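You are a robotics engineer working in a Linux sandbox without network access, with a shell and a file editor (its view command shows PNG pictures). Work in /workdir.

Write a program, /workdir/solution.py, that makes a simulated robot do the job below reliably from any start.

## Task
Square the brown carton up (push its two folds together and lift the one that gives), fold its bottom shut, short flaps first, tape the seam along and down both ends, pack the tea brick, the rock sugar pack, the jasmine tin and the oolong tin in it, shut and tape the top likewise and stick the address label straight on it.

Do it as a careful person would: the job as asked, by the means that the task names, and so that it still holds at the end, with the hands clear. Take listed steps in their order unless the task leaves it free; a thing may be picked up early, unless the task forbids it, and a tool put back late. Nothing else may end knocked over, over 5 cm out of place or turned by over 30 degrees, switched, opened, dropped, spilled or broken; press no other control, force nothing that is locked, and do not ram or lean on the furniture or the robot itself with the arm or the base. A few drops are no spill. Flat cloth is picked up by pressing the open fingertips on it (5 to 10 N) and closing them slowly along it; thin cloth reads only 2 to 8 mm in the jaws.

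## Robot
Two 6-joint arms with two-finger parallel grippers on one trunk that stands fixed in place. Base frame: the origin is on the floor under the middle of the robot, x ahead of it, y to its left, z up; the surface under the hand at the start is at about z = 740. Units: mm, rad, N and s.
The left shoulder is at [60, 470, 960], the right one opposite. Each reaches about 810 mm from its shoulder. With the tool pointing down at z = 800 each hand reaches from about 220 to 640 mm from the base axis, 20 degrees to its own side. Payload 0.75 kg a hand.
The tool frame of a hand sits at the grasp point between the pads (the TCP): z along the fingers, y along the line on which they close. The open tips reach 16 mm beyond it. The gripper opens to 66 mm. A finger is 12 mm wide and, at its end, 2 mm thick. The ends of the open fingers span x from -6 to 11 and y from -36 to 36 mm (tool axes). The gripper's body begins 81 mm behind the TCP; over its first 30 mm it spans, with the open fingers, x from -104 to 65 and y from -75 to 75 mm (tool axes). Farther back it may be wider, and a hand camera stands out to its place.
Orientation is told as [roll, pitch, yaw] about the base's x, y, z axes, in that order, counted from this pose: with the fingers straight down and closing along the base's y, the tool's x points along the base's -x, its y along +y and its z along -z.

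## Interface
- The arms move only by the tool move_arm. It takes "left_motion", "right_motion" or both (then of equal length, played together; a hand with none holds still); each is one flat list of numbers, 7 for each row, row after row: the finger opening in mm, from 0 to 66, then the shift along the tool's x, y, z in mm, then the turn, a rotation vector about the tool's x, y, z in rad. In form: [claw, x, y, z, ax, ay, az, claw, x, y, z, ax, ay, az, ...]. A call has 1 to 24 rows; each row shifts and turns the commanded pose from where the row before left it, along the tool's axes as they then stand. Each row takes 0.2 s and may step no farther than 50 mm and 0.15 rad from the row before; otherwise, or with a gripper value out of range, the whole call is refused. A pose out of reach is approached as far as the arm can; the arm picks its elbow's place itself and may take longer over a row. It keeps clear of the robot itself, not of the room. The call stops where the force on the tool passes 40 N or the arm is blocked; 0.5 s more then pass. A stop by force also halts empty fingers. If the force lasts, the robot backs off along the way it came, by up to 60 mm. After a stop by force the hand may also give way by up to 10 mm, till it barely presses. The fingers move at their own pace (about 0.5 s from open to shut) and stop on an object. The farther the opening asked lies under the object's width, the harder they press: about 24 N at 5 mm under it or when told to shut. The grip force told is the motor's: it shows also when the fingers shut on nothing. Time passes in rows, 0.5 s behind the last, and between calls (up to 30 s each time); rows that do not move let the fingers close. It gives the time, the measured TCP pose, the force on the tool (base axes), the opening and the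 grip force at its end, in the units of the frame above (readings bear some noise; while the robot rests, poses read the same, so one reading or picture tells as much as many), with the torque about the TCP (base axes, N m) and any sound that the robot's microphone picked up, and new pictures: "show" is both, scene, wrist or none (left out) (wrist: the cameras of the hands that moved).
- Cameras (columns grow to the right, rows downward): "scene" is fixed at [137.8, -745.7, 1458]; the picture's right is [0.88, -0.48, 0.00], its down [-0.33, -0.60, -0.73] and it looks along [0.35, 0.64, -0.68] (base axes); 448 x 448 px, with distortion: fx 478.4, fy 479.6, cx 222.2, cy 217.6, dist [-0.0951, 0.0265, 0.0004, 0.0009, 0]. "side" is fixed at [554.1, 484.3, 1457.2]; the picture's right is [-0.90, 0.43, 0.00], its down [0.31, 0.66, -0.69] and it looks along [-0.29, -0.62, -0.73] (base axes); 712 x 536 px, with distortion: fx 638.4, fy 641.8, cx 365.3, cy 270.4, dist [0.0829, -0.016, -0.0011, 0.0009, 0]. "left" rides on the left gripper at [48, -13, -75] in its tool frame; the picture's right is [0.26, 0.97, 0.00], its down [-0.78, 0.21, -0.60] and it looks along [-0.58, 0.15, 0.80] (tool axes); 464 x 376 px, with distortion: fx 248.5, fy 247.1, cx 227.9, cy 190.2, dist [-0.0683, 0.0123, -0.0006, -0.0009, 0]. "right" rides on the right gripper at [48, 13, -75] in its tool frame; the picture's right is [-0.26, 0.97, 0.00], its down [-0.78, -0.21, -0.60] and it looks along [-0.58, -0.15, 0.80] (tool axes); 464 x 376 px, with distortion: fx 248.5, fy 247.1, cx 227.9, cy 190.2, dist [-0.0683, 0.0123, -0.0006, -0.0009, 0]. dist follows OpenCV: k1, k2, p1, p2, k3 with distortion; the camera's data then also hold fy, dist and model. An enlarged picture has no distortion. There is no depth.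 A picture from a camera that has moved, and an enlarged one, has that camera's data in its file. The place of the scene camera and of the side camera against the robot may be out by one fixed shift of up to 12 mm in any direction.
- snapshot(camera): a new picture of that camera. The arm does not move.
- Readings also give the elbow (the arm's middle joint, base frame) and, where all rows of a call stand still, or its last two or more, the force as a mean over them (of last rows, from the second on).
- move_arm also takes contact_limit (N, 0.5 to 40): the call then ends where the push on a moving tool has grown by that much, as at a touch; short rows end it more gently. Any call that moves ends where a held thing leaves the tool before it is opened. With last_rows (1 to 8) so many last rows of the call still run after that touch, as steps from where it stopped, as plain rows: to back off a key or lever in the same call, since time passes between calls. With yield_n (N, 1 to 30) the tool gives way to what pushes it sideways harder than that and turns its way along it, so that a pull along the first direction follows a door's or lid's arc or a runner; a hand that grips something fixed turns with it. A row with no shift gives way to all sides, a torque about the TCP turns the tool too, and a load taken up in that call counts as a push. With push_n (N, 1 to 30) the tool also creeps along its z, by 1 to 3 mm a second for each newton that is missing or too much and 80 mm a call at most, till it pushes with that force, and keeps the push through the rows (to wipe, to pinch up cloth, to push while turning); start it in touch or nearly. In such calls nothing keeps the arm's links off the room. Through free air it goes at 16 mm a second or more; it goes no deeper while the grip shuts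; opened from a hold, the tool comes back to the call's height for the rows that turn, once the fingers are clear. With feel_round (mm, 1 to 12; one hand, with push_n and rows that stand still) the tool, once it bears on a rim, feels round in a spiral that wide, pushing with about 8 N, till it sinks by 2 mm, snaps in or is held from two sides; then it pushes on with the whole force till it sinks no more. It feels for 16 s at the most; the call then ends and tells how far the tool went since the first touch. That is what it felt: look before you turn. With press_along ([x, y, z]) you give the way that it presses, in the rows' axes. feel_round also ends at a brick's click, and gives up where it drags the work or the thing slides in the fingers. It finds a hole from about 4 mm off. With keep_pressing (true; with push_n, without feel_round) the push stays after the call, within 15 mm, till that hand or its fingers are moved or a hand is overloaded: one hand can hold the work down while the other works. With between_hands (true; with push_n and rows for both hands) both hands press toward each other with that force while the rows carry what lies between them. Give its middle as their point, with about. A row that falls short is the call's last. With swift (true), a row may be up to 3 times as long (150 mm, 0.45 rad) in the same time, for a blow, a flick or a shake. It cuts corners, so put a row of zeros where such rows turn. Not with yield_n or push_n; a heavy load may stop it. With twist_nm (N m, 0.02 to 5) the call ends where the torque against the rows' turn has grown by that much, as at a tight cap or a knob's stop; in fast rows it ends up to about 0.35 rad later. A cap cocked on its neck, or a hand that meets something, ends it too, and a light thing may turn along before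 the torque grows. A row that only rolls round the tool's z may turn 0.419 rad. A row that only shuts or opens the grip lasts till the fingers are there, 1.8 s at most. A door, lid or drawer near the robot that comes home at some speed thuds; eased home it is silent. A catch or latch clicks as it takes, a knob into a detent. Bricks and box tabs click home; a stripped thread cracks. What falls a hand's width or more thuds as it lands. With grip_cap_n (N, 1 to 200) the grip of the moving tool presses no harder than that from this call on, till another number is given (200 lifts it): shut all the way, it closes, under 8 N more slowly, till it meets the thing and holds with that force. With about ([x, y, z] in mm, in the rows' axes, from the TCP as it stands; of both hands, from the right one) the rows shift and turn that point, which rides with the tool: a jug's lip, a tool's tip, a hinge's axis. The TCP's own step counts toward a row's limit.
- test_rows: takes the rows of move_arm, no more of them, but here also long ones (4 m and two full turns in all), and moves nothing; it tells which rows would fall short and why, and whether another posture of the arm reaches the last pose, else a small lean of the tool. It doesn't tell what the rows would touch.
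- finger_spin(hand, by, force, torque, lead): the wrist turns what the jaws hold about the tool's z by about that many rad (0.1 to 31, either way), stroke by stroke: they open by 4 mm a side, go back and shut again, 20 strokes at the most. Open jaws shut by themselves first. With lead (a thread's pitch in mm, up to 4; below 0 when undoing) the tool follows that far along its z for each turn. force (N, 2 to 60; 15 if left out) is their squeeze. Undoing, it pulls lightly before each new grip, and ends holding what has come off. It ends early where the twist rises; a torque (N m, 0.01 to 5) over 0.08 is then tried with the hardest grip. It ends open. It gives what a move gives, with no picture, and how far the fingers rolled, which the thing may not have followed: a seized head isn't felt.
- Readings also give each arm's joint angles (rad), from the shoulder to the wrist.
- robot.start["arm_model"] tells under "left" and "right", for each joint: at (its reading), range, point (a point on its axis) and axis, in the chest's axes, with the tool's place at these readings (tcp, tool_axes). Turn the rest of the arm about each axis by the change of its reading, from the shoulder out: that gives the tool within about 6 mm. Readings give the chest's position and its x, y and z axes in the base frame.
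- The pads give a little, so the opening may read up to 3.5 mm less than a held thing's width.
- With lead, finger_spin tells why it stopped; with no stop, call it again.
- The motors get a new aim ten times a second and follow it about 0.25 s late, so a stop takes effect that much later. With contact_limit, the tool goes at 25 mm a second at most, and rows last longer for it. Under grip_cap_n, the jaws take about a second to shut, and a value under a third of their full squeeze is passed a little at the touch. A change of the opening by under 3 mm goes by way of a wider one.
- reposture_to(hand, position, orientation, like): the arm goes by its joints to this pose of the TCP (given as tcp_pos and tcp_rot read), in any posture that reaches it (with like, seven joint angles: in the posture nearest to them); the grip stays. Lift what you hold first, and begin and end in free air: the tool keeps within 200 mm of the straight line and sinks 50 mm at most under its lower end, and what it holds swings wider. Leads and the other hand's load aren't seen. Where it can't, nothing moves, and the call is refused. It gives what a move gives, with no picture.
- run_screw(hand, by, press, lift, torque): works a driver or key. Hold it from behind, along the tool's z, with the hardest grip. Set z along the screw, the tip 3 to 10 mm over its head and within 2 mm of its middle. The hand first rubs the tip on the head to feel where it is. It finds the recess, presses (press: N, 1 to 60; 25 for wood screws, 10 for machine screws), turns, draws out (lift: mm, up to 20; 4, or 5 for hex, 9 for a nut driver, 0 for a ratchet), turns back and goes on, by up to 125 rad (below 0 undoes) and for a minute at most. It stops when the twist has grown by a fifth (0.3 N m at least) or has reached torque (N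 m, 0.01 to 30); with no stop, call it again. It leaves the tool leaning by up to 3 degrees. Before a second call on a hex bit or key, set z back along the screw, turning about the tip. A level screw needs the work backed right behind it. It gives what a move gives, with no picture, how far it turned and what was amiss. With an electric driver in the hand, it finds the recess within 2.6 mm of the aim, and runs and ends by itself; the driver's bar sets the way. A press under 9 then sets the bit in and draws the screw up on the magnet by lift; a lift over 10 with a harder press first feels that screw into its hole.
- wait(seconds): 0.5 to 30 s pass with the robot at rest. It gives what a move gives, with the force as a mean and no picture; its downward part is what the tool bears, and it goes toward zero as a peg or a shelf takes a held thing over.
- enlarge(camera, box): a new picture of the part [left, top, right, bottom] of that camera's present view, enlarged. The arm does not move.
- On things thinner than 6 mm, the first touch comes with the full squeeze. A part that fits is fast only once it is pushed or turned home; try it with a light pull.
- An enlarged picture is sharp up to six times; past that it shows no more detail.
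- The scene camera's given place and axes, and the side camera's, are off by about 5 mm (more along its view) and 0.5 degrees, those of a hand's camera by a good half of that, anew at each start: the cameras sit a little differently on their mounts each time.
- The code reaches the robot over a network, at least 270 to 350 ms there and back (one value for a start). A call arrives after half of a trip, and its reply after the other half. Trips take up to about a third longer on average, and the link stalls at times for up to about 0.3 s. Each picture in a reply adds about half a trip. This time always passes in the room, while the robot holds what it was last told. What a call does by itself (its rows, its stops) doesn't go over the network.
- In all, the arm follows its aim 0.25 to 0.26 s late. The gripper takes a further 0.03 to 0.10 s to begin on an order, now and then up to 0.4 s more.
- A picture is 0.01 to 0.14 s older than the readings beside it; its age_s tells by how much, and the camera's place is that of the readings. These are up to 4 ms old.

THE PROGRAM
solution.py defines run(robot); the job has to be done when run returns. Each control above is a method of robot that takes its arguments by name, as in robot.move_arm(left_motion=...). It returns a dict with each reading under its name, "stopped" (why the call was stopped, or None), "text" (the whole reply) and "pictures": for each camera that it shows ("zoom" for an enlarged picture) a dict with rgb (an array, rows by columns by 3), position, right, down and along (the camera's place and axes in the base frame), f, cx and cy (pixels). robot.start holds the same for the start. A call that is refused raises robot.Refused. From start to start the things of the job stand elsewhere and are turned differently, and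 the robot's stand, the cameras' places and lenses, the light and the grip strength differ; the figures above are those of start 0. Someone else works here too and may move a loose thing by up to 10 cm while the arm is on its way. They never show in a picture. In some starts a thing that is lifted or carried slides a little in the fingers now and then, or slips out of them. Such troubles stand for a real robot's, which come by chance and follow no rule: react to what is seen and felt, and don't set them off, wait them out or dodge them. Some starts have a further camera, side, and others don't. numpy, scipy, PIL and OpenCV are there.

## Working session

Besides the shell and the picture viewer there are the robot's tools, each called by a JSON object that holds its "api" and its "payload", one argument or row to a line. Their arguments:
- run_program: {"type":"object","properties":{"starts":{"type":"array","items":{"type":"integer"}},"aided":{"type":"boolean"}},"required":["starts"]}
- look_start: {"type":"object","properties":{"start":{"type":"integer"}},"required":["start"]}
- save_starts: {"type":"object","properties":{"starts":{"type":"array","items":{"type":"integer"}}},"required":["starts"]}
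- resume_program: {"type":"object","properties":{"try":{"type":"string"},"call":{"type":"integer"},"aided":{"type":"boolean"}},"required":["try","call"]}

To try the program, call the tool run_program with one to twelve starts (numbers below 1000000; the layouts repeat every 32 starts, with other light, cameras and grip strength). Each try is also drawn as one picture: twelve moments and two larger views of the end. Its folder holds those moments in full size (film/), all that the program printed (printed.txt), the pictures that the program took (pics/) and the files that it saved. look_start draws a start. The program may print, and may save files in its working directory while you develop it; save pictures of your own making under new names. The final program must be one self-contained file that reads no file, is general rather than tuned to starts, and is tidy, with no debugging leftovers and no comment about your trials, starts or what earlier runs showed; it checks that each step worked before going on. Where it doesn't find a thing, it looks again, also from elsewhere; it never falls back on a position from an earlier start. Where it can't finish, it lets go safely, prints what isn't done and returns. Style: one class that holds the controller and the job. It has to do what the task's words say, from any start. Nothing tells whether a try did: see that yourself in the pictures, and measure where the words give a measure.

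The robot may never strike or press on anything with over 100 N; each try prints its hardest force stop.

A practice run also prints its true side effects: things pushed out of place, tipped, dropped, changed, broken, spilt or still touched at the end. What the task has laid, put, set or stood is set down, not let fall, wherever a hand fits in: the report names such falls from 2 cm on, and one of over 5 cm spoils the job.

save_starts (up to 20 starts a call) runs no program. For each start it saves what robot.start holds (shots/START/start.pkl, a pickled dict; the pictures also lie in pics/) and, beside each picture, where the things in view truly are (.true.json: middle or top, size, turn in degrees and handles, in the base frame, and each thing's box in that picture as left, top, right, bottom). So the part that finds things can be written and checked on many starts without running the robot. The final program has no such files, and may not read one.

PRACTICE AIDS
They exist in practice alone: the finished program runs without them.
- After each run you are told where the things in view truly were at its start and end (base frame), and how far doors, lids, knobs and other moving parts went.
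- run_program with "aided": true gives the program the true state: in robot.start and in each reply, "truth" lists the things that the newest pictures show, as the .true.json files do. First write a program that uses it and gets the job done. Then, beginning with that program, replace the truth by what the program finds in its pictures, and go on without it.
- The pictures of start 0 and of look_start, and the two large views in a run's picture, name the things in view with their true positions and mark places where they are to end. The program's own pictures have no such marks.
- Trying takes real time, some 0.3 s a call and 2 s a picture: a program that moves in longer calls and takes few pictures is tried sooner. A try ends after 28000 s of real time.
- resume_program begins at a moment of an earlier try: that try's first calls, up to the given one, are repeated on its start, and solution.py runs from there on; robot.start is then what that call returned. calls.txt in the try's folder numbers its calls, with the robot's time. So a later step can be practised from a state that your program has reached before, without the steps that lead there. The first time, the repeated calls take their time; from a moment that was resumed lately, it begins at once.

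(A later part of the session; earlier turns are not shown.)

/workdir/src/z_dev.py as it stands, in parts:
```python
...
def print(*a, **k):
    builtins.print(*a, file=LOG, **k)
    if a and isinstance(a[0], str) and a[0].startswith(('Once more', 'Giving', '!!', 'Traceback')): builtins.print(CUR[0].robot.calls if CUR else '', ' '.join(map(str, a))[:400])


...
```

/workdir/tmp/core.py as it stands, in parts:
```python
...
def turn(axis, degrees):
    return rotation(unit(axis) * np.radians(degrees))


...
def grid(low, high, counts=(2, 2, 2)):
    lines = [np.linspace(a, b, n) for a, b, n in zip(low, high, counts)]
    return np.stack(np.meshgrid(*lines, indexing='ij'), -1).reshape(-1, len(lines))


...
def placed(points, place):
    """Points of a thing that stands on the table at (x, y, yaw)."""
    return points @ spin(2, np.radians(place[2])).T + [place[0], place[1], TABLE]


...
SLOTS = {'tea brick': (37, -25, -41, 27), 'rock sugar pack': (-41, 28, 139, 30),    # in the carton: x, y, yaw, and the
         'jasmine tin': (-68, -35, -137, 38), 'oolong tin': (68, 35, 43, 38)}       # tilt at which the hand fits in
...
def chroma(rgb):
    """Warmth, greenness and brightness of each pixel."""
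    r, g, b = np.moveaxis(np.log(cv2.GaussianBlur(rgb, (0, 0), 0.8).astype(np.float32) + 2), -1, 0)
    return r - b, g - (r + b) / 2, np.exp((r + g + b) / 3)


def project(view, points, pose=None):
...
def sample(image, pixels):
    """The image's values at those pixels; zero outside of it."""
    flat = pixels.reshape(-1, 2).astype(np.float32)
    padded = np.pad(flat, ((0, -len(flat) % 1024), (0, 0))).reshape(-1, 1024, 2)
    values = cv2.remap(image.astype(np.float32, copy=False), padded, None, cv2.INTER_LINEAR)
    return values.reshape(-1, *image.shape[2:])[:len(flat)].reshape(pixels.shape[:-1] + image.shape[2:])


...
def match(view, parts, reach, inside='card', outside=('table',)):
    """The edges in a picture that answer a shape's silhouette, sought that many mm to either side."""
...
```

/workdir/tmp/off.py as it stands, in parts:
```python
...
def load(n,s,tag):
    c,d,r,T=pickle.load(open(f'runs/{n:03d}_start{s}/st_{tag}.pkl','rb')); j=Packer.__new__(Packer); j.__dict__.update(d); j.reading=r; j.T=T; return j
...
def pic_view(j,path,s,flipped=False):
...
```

View /workdir/tmp/o.png

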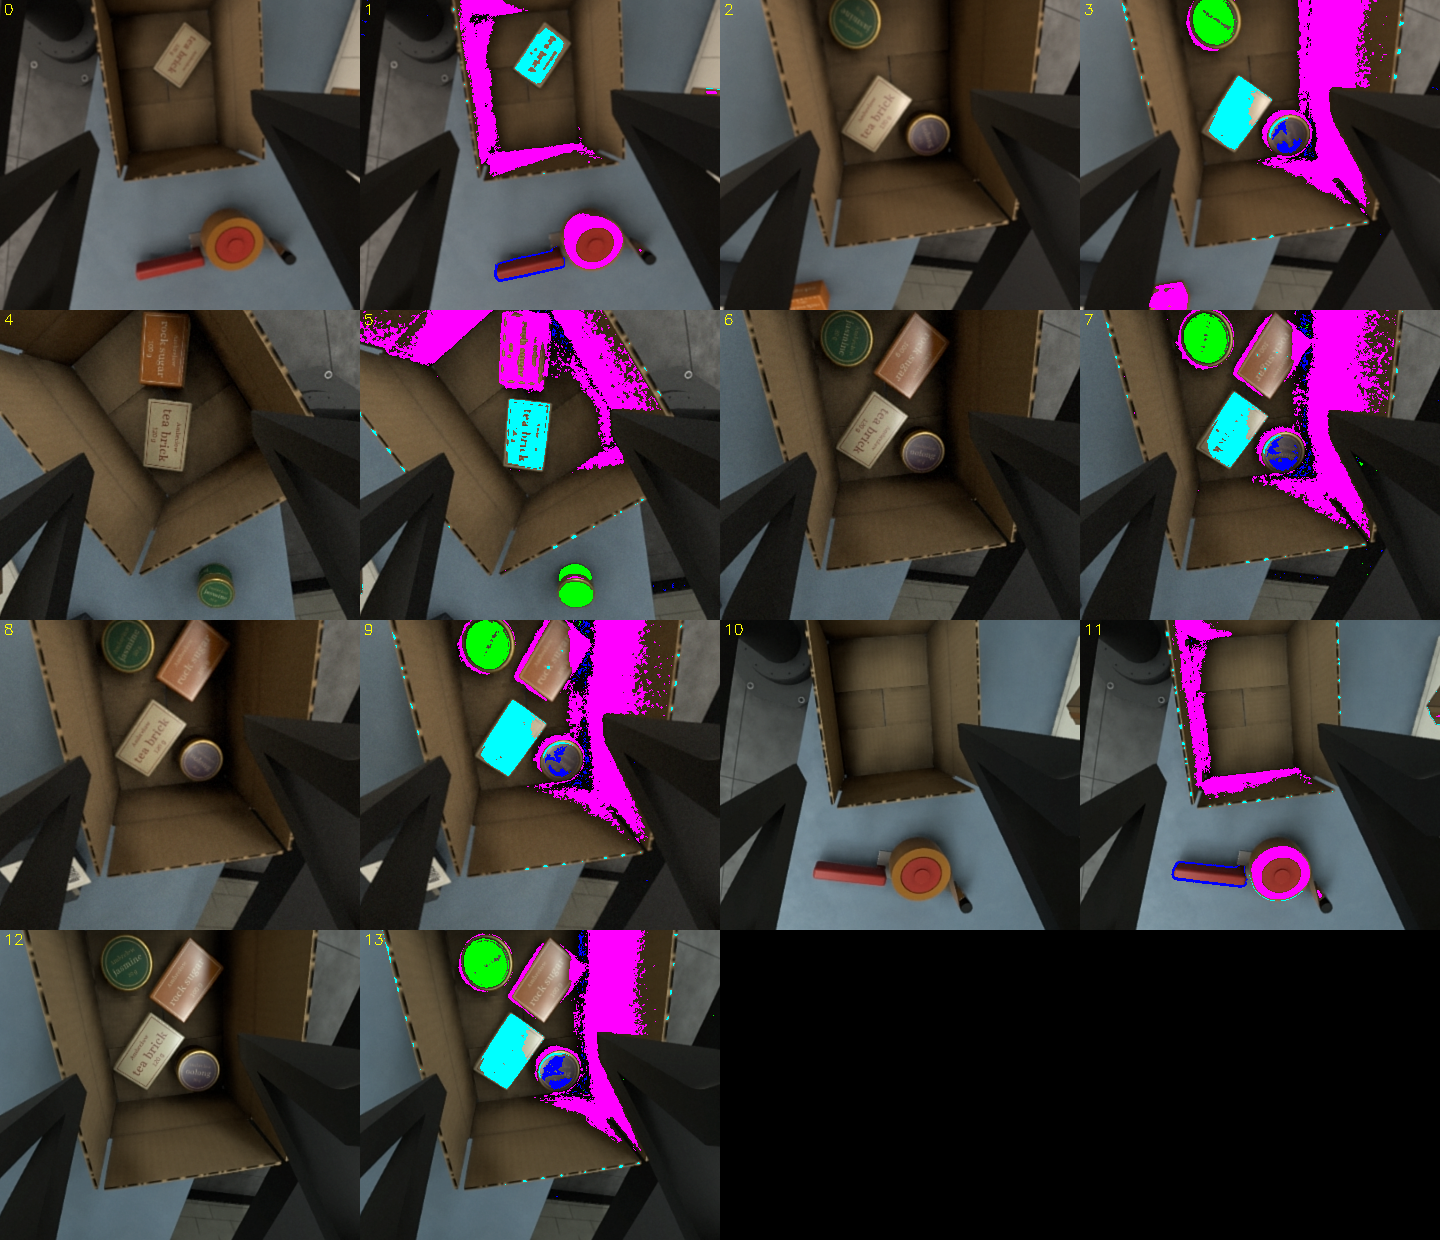

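```bash
cd /workdir && cat > tmp/k4.py <<'EOF'
from off import *
for s in (13,16,26,18,14,2,31,22,1):
    j=load(105,s,'8')
    for f in sorted(glob.glob(f'runs/105_start{s}/pics/*_right.json'),key=lambda f:int(f.split('/')[-1].split('_')[0])):
        d=json.load(open(f))
        if d['along'][2]<-0.7 and 1050<d['position'][2]<1250 and -330<d['position'][1]<-80 and 280<int(f.split('/')[-1][:3])<680:
            v=pic_view(j,f[:-5]+'.png',s); t=np.median(j.cameras['right'].tints,0); w,g,l=chroma(v.rgb); w=w-t[0]; g=g-t[1]; l=l/t[2]
            P=j.places['carton']; x,y,yaw,_=SLOTS['rock sugar pack']
            px=project(v,placed(grid((-25,-15,40),(25,15,40),(9,5,1))@turn(Z,yaw).T+(x,y,0),P))
            allp=project(v,placed(grid((-100,-70,30),(100,70,30),(41,29,1)),P))
            q=lambda a:np.percentile(sample(a,px),[15,50,85]).round(2).tolist()
            c=lambda m:int(sample(m,allp).sum())
            print(s,f.split('/')[-1][:3],'w',q(w),'g',q(g),'l',q(l),'| sugar',[c((w>.7)&(g<gg)&(l>ll)) for gg,ll in((0,.3),(0,.45),(-.02,.35),(.02,.5))],'ool',c(v.masks['oolong tin']),c((g<-.045)&(w<.6)&(l>.3)),'jas',c(v.masks['jasmine tin']),'tea',c(v.masks['tea brick']))
EOF
python3 tmp/k4.py
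```

```text
13 462 w [0.77, 0.8, 0.82] g [0.05, 0.05, 0.07] l [0.45, 0.5, 0.54] | sugar [4, 3, 0, 5] ool 0 0 jas 0 tea 115
13 529 w [0.76, 0.8, 0.85] g [0.05, 0.06, 0.07] l [0.4, 0.51, 0.61] | sugar [2, 0, 0, 0] ool 25 67 jas 61 tea 136
16 493 w [1.03, 1.46, 1.66] g [0.0, 0.06, 0.13] l [0.57, 0.66, 0.84] | sugar [24, 23, 3, 55] ool 5 0 jas 0 tea 144
16 575 w [0.53, 0.66, 0.92] g [-0.07, -0.06, -0.04] l [0.92, 1.19, 1.41] | sugar [62, 56, 49, 60] ool 38 113 jas 68 tea 129
26 541 w [0.55, 0.7, 0.91] g [-0.07, -0.06, -0.04] l [0.96, 1.16, 1.26] | sugar [67, 65, 56, 67] ool 32 88 jas 69 tea 154
18 333 w [0.73, 0.76, 0.78] g [0.04, 0.04, 0.05] l [0.58, 0.69, 0.74] | sugar [0, 0, 0, 2] ool 0 0 jas 0 tea 0
18 532 w [0.52, 0.68, 0.89] g [-0.07, -0.06, -0.04] l [1.03, 1.26, 1.56] | sugar [63, 63, 55, 65] ool 37 114 jas 69 tea 144
14 496 w [0.62, 0.72, 0.95] g [-0.06, -0.05, -0.02] l [0.98, 1.14, 1.27] | sugar [102, 93, 78, 101] ool 25 67 jas 75 tea 175
2 582 w [0.51, 0.64, 0.9] g [-0.07, -0.06, -0.04] l [0.82, 1.08, 1.27] | sugar [60, 57, 54, 57] ool 36 112 jas 67 tea 117
31 553 w [0.84, 1.12, 1.37] g [-0.03, -0.01, 0.04] l [0.58, 0.72, 0.89] | sugar [74, 74, 44, 100] ool 8 0 jas 0 tea 107
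31 636 w [0.59, 0.71, 0.99] g [-0.07, -0.05, -0.03] l [0.87, 1.09, 1.23] | sugar [64, 63, 56, 65] ool 36 86 jas 71 tea 134
22 501 w [1.1, 1.33, 1.51] g [0.01, 0.04, 0.08] l [0.58, 0.68, 0.81] | sugar [31, 18, 6, 51] ool 7 0 jas 71 tea 148
22 559 w [0.7, 0.8, 1.13] g [-0.07, -0.05, -0.02] l [0.63, 0.9, 1.05] | sugar [116, 101, 91, 104] ool 25 70 jas 75 tea 145
1 473 w [0.6, 0.73, 0.96] g [-0.07, -0.05, -0.03] l [1.04, 1.24, 1.41] | sugar [68, 66, 62, 73] ool 46 85 jas 70 tea 167
```

```bash
cd /workdir && grep -n -B4 -A3 "robot's body" runs/105_start26/log.txt | cut -c1-330; python3 - <<'EOF'
import sys; sys.path.insert(0,'tmp')
from off import *
j=load(105,26,'7'); print({h:(np.degrees(a.offset),a.shift) for h,a in j.arms.items()}, j.edge, j.places)
EOF
sed -n '/==== 1 /,/==== 2/p' runs/105_start31/log.txt | cut -c1-200
```

```text
11-[1 call 36 t 116 cpu 38]
12-==== 2 squaring the carton up
13-41 flat [ 492.6 -281.9  -76.5] true [4.7 1.2 0.5] change [-152.6  -48.1   -7.5] 1.0
14-   JUMP 45 brown carton [-131.  -42.    0.] -8
15:Once more, as the arm stopped: left hand out of reach, approached as far as the arm can: row 16 (row 16: the arm would meet the robot's body; short by 3.0 mm and 0.0 rad).
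16-54 flat [ 347.  -331.   -88.3] true [2.8 3.1 0.3] change [-7.   1.   4.3] 1.0
17-64 flat [ 346.2 -327.3  -84. ] true [ 2.1  1.7 -0. ] change [0. 0. 0.] 1.0
18-   touch left 0.4 [ 2.1  1.7 -0. ]
--
177-385 spot jasmine tin 1 [305.  14.  31.] 0.81 err [-2. -2.] yaw 71 tilt 0
178-Once more, as the jasmine tin has been moved.
179-391 spot jasmine tin 3 [303.  16.  33.] 0.65 err [-4. -0.] yaw 73 tilt 0
180-394 spot jasmine tin 1 [295.  18. -20.] 0.94 err [-12.   2.] yaw 20 tilt 0
181:Once more, as the arm stopped: right hand out of reach, approached as far as the arm can: row 1 (row 1: the arm would meet the robot's body; short by 3.0 mm and 0.0 rad).
182-403 spot jasmine tin 3 [303.  17. -15.] 0.65 err [-4.  1.] yaw 25 tilt 0
183-409 spot jasmine tin 1 [295.  17. -47.] 1.00 err [-12.   1.] yaw -7 tilt 0
184:Once more, as the arm stopped: right hand out of reach, approached as far as the arm can: row 1 (row 1: the arm would meet the robot's body; short by 10.0 mm and 0.0 rad).
185-419 spot jasmine tin 3 [302.  16. -35.] 0.68 err [-5.  0.] yaw 5 tilt 0
186-424 spot jasmine tin 1 [294.  18. -47.] 0.94 err [-13.   2.] yaw -7 tilt 0
187:Once more, as the arm stopped: right hand out of reach, approached as far as the arm can: row 1 (row 1: the arm would meet the robot's body; short by 6.0 mm and 0.0 rad).
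188-434 spot jasmine tin 3 [302.  18. -19.] 0.62 err [-5.  2.] yaw 21 tilt 0
189-438 spot jasmine tin 1 [296.  17.  10.] 0.87 err [-11.   1.] yaw 50 tilt 0
190-441 shut r F[-1. -4.  2.] lag[0. 1. 1.] g52 
{'left': (array([ 0.2,  0.1,  0.2, -1.6,  0.8, -1.2]), array([-4.8, -1.4, -1.3])), 'right': (array([-0.8,  0.8, -0.5,  3.1,  3.5, -0.5]), array([ 5. , -4.8,  4.1]))} 235.0 {'carton': array([ 405., -210.,  110.]), 'tape gun': array([ 357.9, -641.3,    5.5]), 'board': array([ 664.9, -434.6,    9. ]), 'label': array([516.8,  38.4,  34. ]), 'tea brick': array([394.6, -21.4, 223.9]), 'rock sugar pack': array([395.4,  80.2,  88. ]), 'jasmine tin': array([290.7,  62.6,  13.9]), 'oolong tin': array([296.9, 168.6, -18.8])}
==== 1 fetching the far goods
44 spot rock sugar pack 3 [ 582. -406.  116.] 0.22 err [  85. -568.] yaw 37 tilt 0
Once more, as the left hand has nowhere to go.
50 spot rock sugar pack 3 [ 582. -406.  116.] 0.24 err [  85. -568.] yaw 37 tilt 0
Once more, as the left hand has nowhere to go.
56 spot rock sugar pack 3 None 0.10 
58 spot rock sugar pack 3 [ 585. -406.  135.] 0.15 err [  88. -568.] yaw 56 tilt 0 | None 0.10  | [529. 233.  49.] 0.13 err [32. 71.] yaw -30 tilt 0
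Once more, as the left hand has nowhere to go.
65 spot rock sugar pack 3 None 0.10  | [494. 129.  70.] 0.20 err [ -3. -33.] yaw -9 tilt 0 | [486. 105.  92.] 0.28 err [-11. -57.] yaw 13 tilt 0
69 spot rock sugar pack 3 [497. 163.  80.] 0.63 err [0. 1.] yaw 1 tilt 0 | None 0.10  | [ 567. -287.  299.] 0.11 err [  70. -449.] yaw 40 tilt 0
   carry rock sugar pack 16.0 left 20 0 [300. 210.   0.]
72 spot rock sugar pack 1 [499. 163.  78.] 0.95 err [2. 1.] yaw -1 tilt 0
79 shut l F[-5.  4.  3.] lag[-2.  2. -3.] g49 
(array([495., 163., 758.]), -101.0, 0)
86 down l F[-0.  3. 17.] lag[0. 1. 3.] g49 
[1 call 88 t 261 cpu 59]
==== 2 squaring the carton up
```

```bash
cd /workdir && for s in 31 26 3 13; do echo "== $s"; sed -n '1,/==== 1 /p' runs/105_start$s/log.txt | grep spot | cut -c1-130; done; python3 - <<'EOF'
import re,glob,collections
import numpy as np
good=collections.defaultdict(list); bad=collections.defaultdict(list)
for f in glob.glob('/workdir/runs/105_start*/log.txt'):
    for l in open(f):
        m=re.match(r'\d+ spot ([a-z ]+) (\d+) (.*)',l)
        if not m: continue
        res=re.findall(r'\] (\d\.\d\d) err \[\s*(-?\d+)\.\s+(-?\d+)\.\]',m.group(3))
        if not res: continue
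        a,x,y=max((float(a),int(x),int(y)) for a,x,y in res)
        (good if np.hypot(x,y)<20 else bad)[(m.group(1),'survey' if int(m.group(2))>10 else m.group(2))].append(a)
for k in sorted(set(good)|set(bad)): print(k,'good',len(good[k]),sorted(good[k])[:5],'bad',sorted(bad[k])[-6:])
EOF
```

```text
== 31
38 spot tape gun 27 [ 396. -415.    2.] 0.51 err [3. 0.] yaw 1 tilt 0
38 spot board 27 [ 687. -198.   -2.] 0.32 
38 spot label 27 [621. 239.  21.] 0.56 err [4. 2.] yaw 0 tilt 0
38 spot tea brick 27 [374. 150. 261.] 0.58 err [ 1. -2.] yaw -0 tilt 0
38 spot rock sugar pack 27 None 0.10 
40 spot rock sugar pack 3 [ 583. -390.  154.] 0.14 err [  86. -552.] yaw 75 tilt 0 | None 0.10  | None 0.10 
40 spot jasmine tin 27 [254.  97. -42.] 0.55 err [ 2. -2.] yaw 3 tilt 0
40 spot oolong tin 27 [351. 275. -41.] 0.61 err [ 1. -1.] yaw -60 tilt 0
== 26
36 spot tape gun 27 [ 355. -641.    5.] 0.53 err [-1. -2.] yaw 1 tilt 0
36 spot board 27 [ 665. -435.    9.] 0.20 
36 spot label 27 [517.  38.  34.] 0.55 err [-6. -4.] yaw 0 tilt 0
36 spot tea brick 27 [395. -21. 224.] 0.47 err [-4. -1.] yaw -0 tilt 0
36 spot rock sugar pack 27 [395.  80.  88.] 0.41 err [-5. -3.] yaw -1 tilt 0
36 spot jasmine tin 27 [291.  63.  14.] 0.45 err [-3. -2.] yaw 54 tilt 0
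36 spot oolong tin 27 [297. 169. -19.] 0.44 err [-4.  2.] yaw 88 tilt 0
== 3
40 spot tape gun 27 [ 481. -507.   32.] 0.44 err [1. 3.] yaw 1 tilt 0
40 spot board 27 [ 759. -215.   -5.] 0.35 
40 spot label 27 [650. 160. -26.] 0.53 err [-2.  2.] yaw 1 tilt 0
40 spot tea brick 27 [473.  84. 287.] 0.63 err [1. 1.] yaw -0 tilt 0
40 spot rock sugar pack 27 None 0.10 
42 spot rock sugar pack 3 [513. 302. 165.] 0.70 err [-1.  2.] yaw -1 tilt 0 | [512. 297. 159.] 0.34 err [-2. -3.] yaw -7 tilt 0 | 
42 spot jasmine tin 27 [349. 101. -62.] 0.62 err [2. 3.] yaw -59 tilt 0
42 spot oolong tin 27 [475. 214. -15.] 0.68 err [1. 2.] yaw -33 tilt 0
== 13
39 spot tape gun 27 [ 477. -530.   24.] 0.51 err [-5.  3.] yaw 1 tilt 0
39 spot board 27 [690. -82.  -1.] 0.33 
39 spot label 27 [588. 211.   3.] 0.56 err [-10.  -0.] yaw -0 tilt 0
39 spot tea brick 27 [452. 128.  -4.] 0.75 err [-8. -1.] yaw 1 tilt 0
39 spot rock sugar pack 27 [432. 264. 201.] 0.67 err [-8. -2.] yaw 0 tilt 0
39 spot jasmine tin 27 [333.  69.  -5.] 0.62 err [-7. -0.] yaw -53 tilt 0
39 spot oolong tin 27 [298. 178.  13.] 0.59 err [-7. -1.] yaw -34 tilt 0
('jasmine tin', '1') good 16 [0.67, 0.72, 0.74, 0.81, 0.87] bad []
('jasmine tin', '3') good 16 [0.57, 0.62, 0.63, 0.63, 0.64] bad []
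('jasmine tin', 'survey') good 12 [0.45, 0.55, 0.55, 0.59, 0.62] bad []
('label', '3') good 14 [0.45, 0.51, 0.52, 0.59, 0.64] bad []
('label', 'survey') good 12 [0.47, 0.48, 0.48, 0.53, 0.55] bad []
('oolong tin', '1') good 15 [0.82, 0.85, 0.85, 0.89, 0.91] bad []
('oolong tin', '3') good 15 [0.47, 0.63, 0.68, 0.71, 0.71] bad []
('oolong tin', 'survey') good 12 [0.37, 0.44, 0.53, 0.59, 0.61] bad []
('rock sugar pack', '1') good 17 [0.67, 0.74, 0.79, 0.79, 0.81] bad []
('rock sugar pack', '3') good 18 [0.36, 0.41, 0.49, 0.54, 0.62] bad [0.12, 0.14, 0.15, 0.22, 0.24, 0.28]
('rock sugar pack', 'survey') good 10 [0.41, 0.41, 0.47, 0.51, 0.55] bad []
('tape gun', '3') good 96 [0.18, 0.22, 0.23, 0.25, 0.25] bad [0.21, 0.24, 0.24, 0.33, 0.34]
('tape gun', 'survey') good 12 [0.34, 0.43, 0.43, 0.44, 0.51] bad []
('tea brick', '1') good 19 [0.55, 0.58, 0.64, 0.78, 0.81] bad []
('tea brick', '3') good 21 [0.31, 0.47, 0.51, 0.56, 0.59] bad []
('tea brick', 'survey') good 12 [0.47, 0.51, 0.52, 0.52, 0.55] bad []
```

```bash
cd /workdir; ls; wc -l src/*; cat build.sh; cat tmp/run.py
```

```text
build.sh
dev
pics
runs
shots
solution.py
src
start0
tmp
   259 src/a_base.py
   397 src/b_vision.py
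   602 src/c_control.py
   197 src/d_square.py
    94 src/e_shut.py
   376 src/f_tape.py
    61 src/g_turn.py
   196 src/h_pack.py
    98 src/i_label.py
    29 src/x_job.py
     4 src/y_run.py
   181 src/z_dev.py
  2494 total
#!/bin/bash
# build.sh [tail.py] : with a tail builds the dev version
cd /workdir
if [ -n "$1" ]; then cat src/[a-x]_*.py src/z_dev.py "$1" > solution.py; echo "DEADLINE = $(( $(date +%s) + 60 * ${2:-50} ))" >> solution.py; else cat src/[a-y]_*.py > solution.py; fi
python3 -c "import ast;ast.parse(open('solution.py').read())"

FP = {5: [327.8, 133.0, 1040.2], 9: [339.1, 100.3, 1035.7], 13: [360.6, 211.5, 1018.6]}
def which(robot):
    return next((s for s, p in FP.items() if np.abs(np.array(p) - robot.start['left_tcp_pos']).max() < 1.5), None)

def drops(robot, s):
    j = job(robot, stop=0)
    for k in range(5):
        print('==== drop', k)
        j.attempt(j.take_gun)
        p, a = j.aim('right')
        to = [(430, -520, 1000), (400, -560, 1080), (450, -560, 960), (420, -600, 1040), (440, -500, 1120)][(k + s) % 5]
        j.go('right', (np.array(to, float), turn(Z, [0, 25, -20, 40, 10][k]) @ a), step=25)
        j.grip('right', 50) if k % 2 else j.grip('right', 30)
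        j.robot.wait(seconds=3); j.grip('right', 60); j.snap('scene')
        j.note('tape gun', np.r_[j.carried('right')[0][:2], 0]); j.fallen.add('tape gun'); j.arms['right'].load = EMPTY
        print('   fell', j.true_place('red tape gun'), j.robot.T['red tape gun']['handles'])
        try:
            j.attempt(j.put_gun_back, tries=3)
        except Trouble as t:
            print('!! drop', k, t); j.snap(*j.cameras); return
        print('!! ok', k, j.true_place('red tape gun'), j.robot.T['red tape gun']['handles'], j.homes['tape gun'])

def slides(j):
    home = j.homes['carton']
    for goal in (home + (45, -15, 22), home):
        j.homes['carton'] = goal; print('==== slide to', goal); j.attempt(j.line_up)

@guarded
def run(robot):
    s = which(robot)
    if s in (5, 9):
        return drops(robot, s)
    if s == 13:
        for name in ('tape', 'label'):
            setattr(Dev, name, lambda j, f=getattr(Packer, name), name=name: (None if name == 'tape' and j.carton.sealed else slides(j), f(j)))
    job(robot)
```

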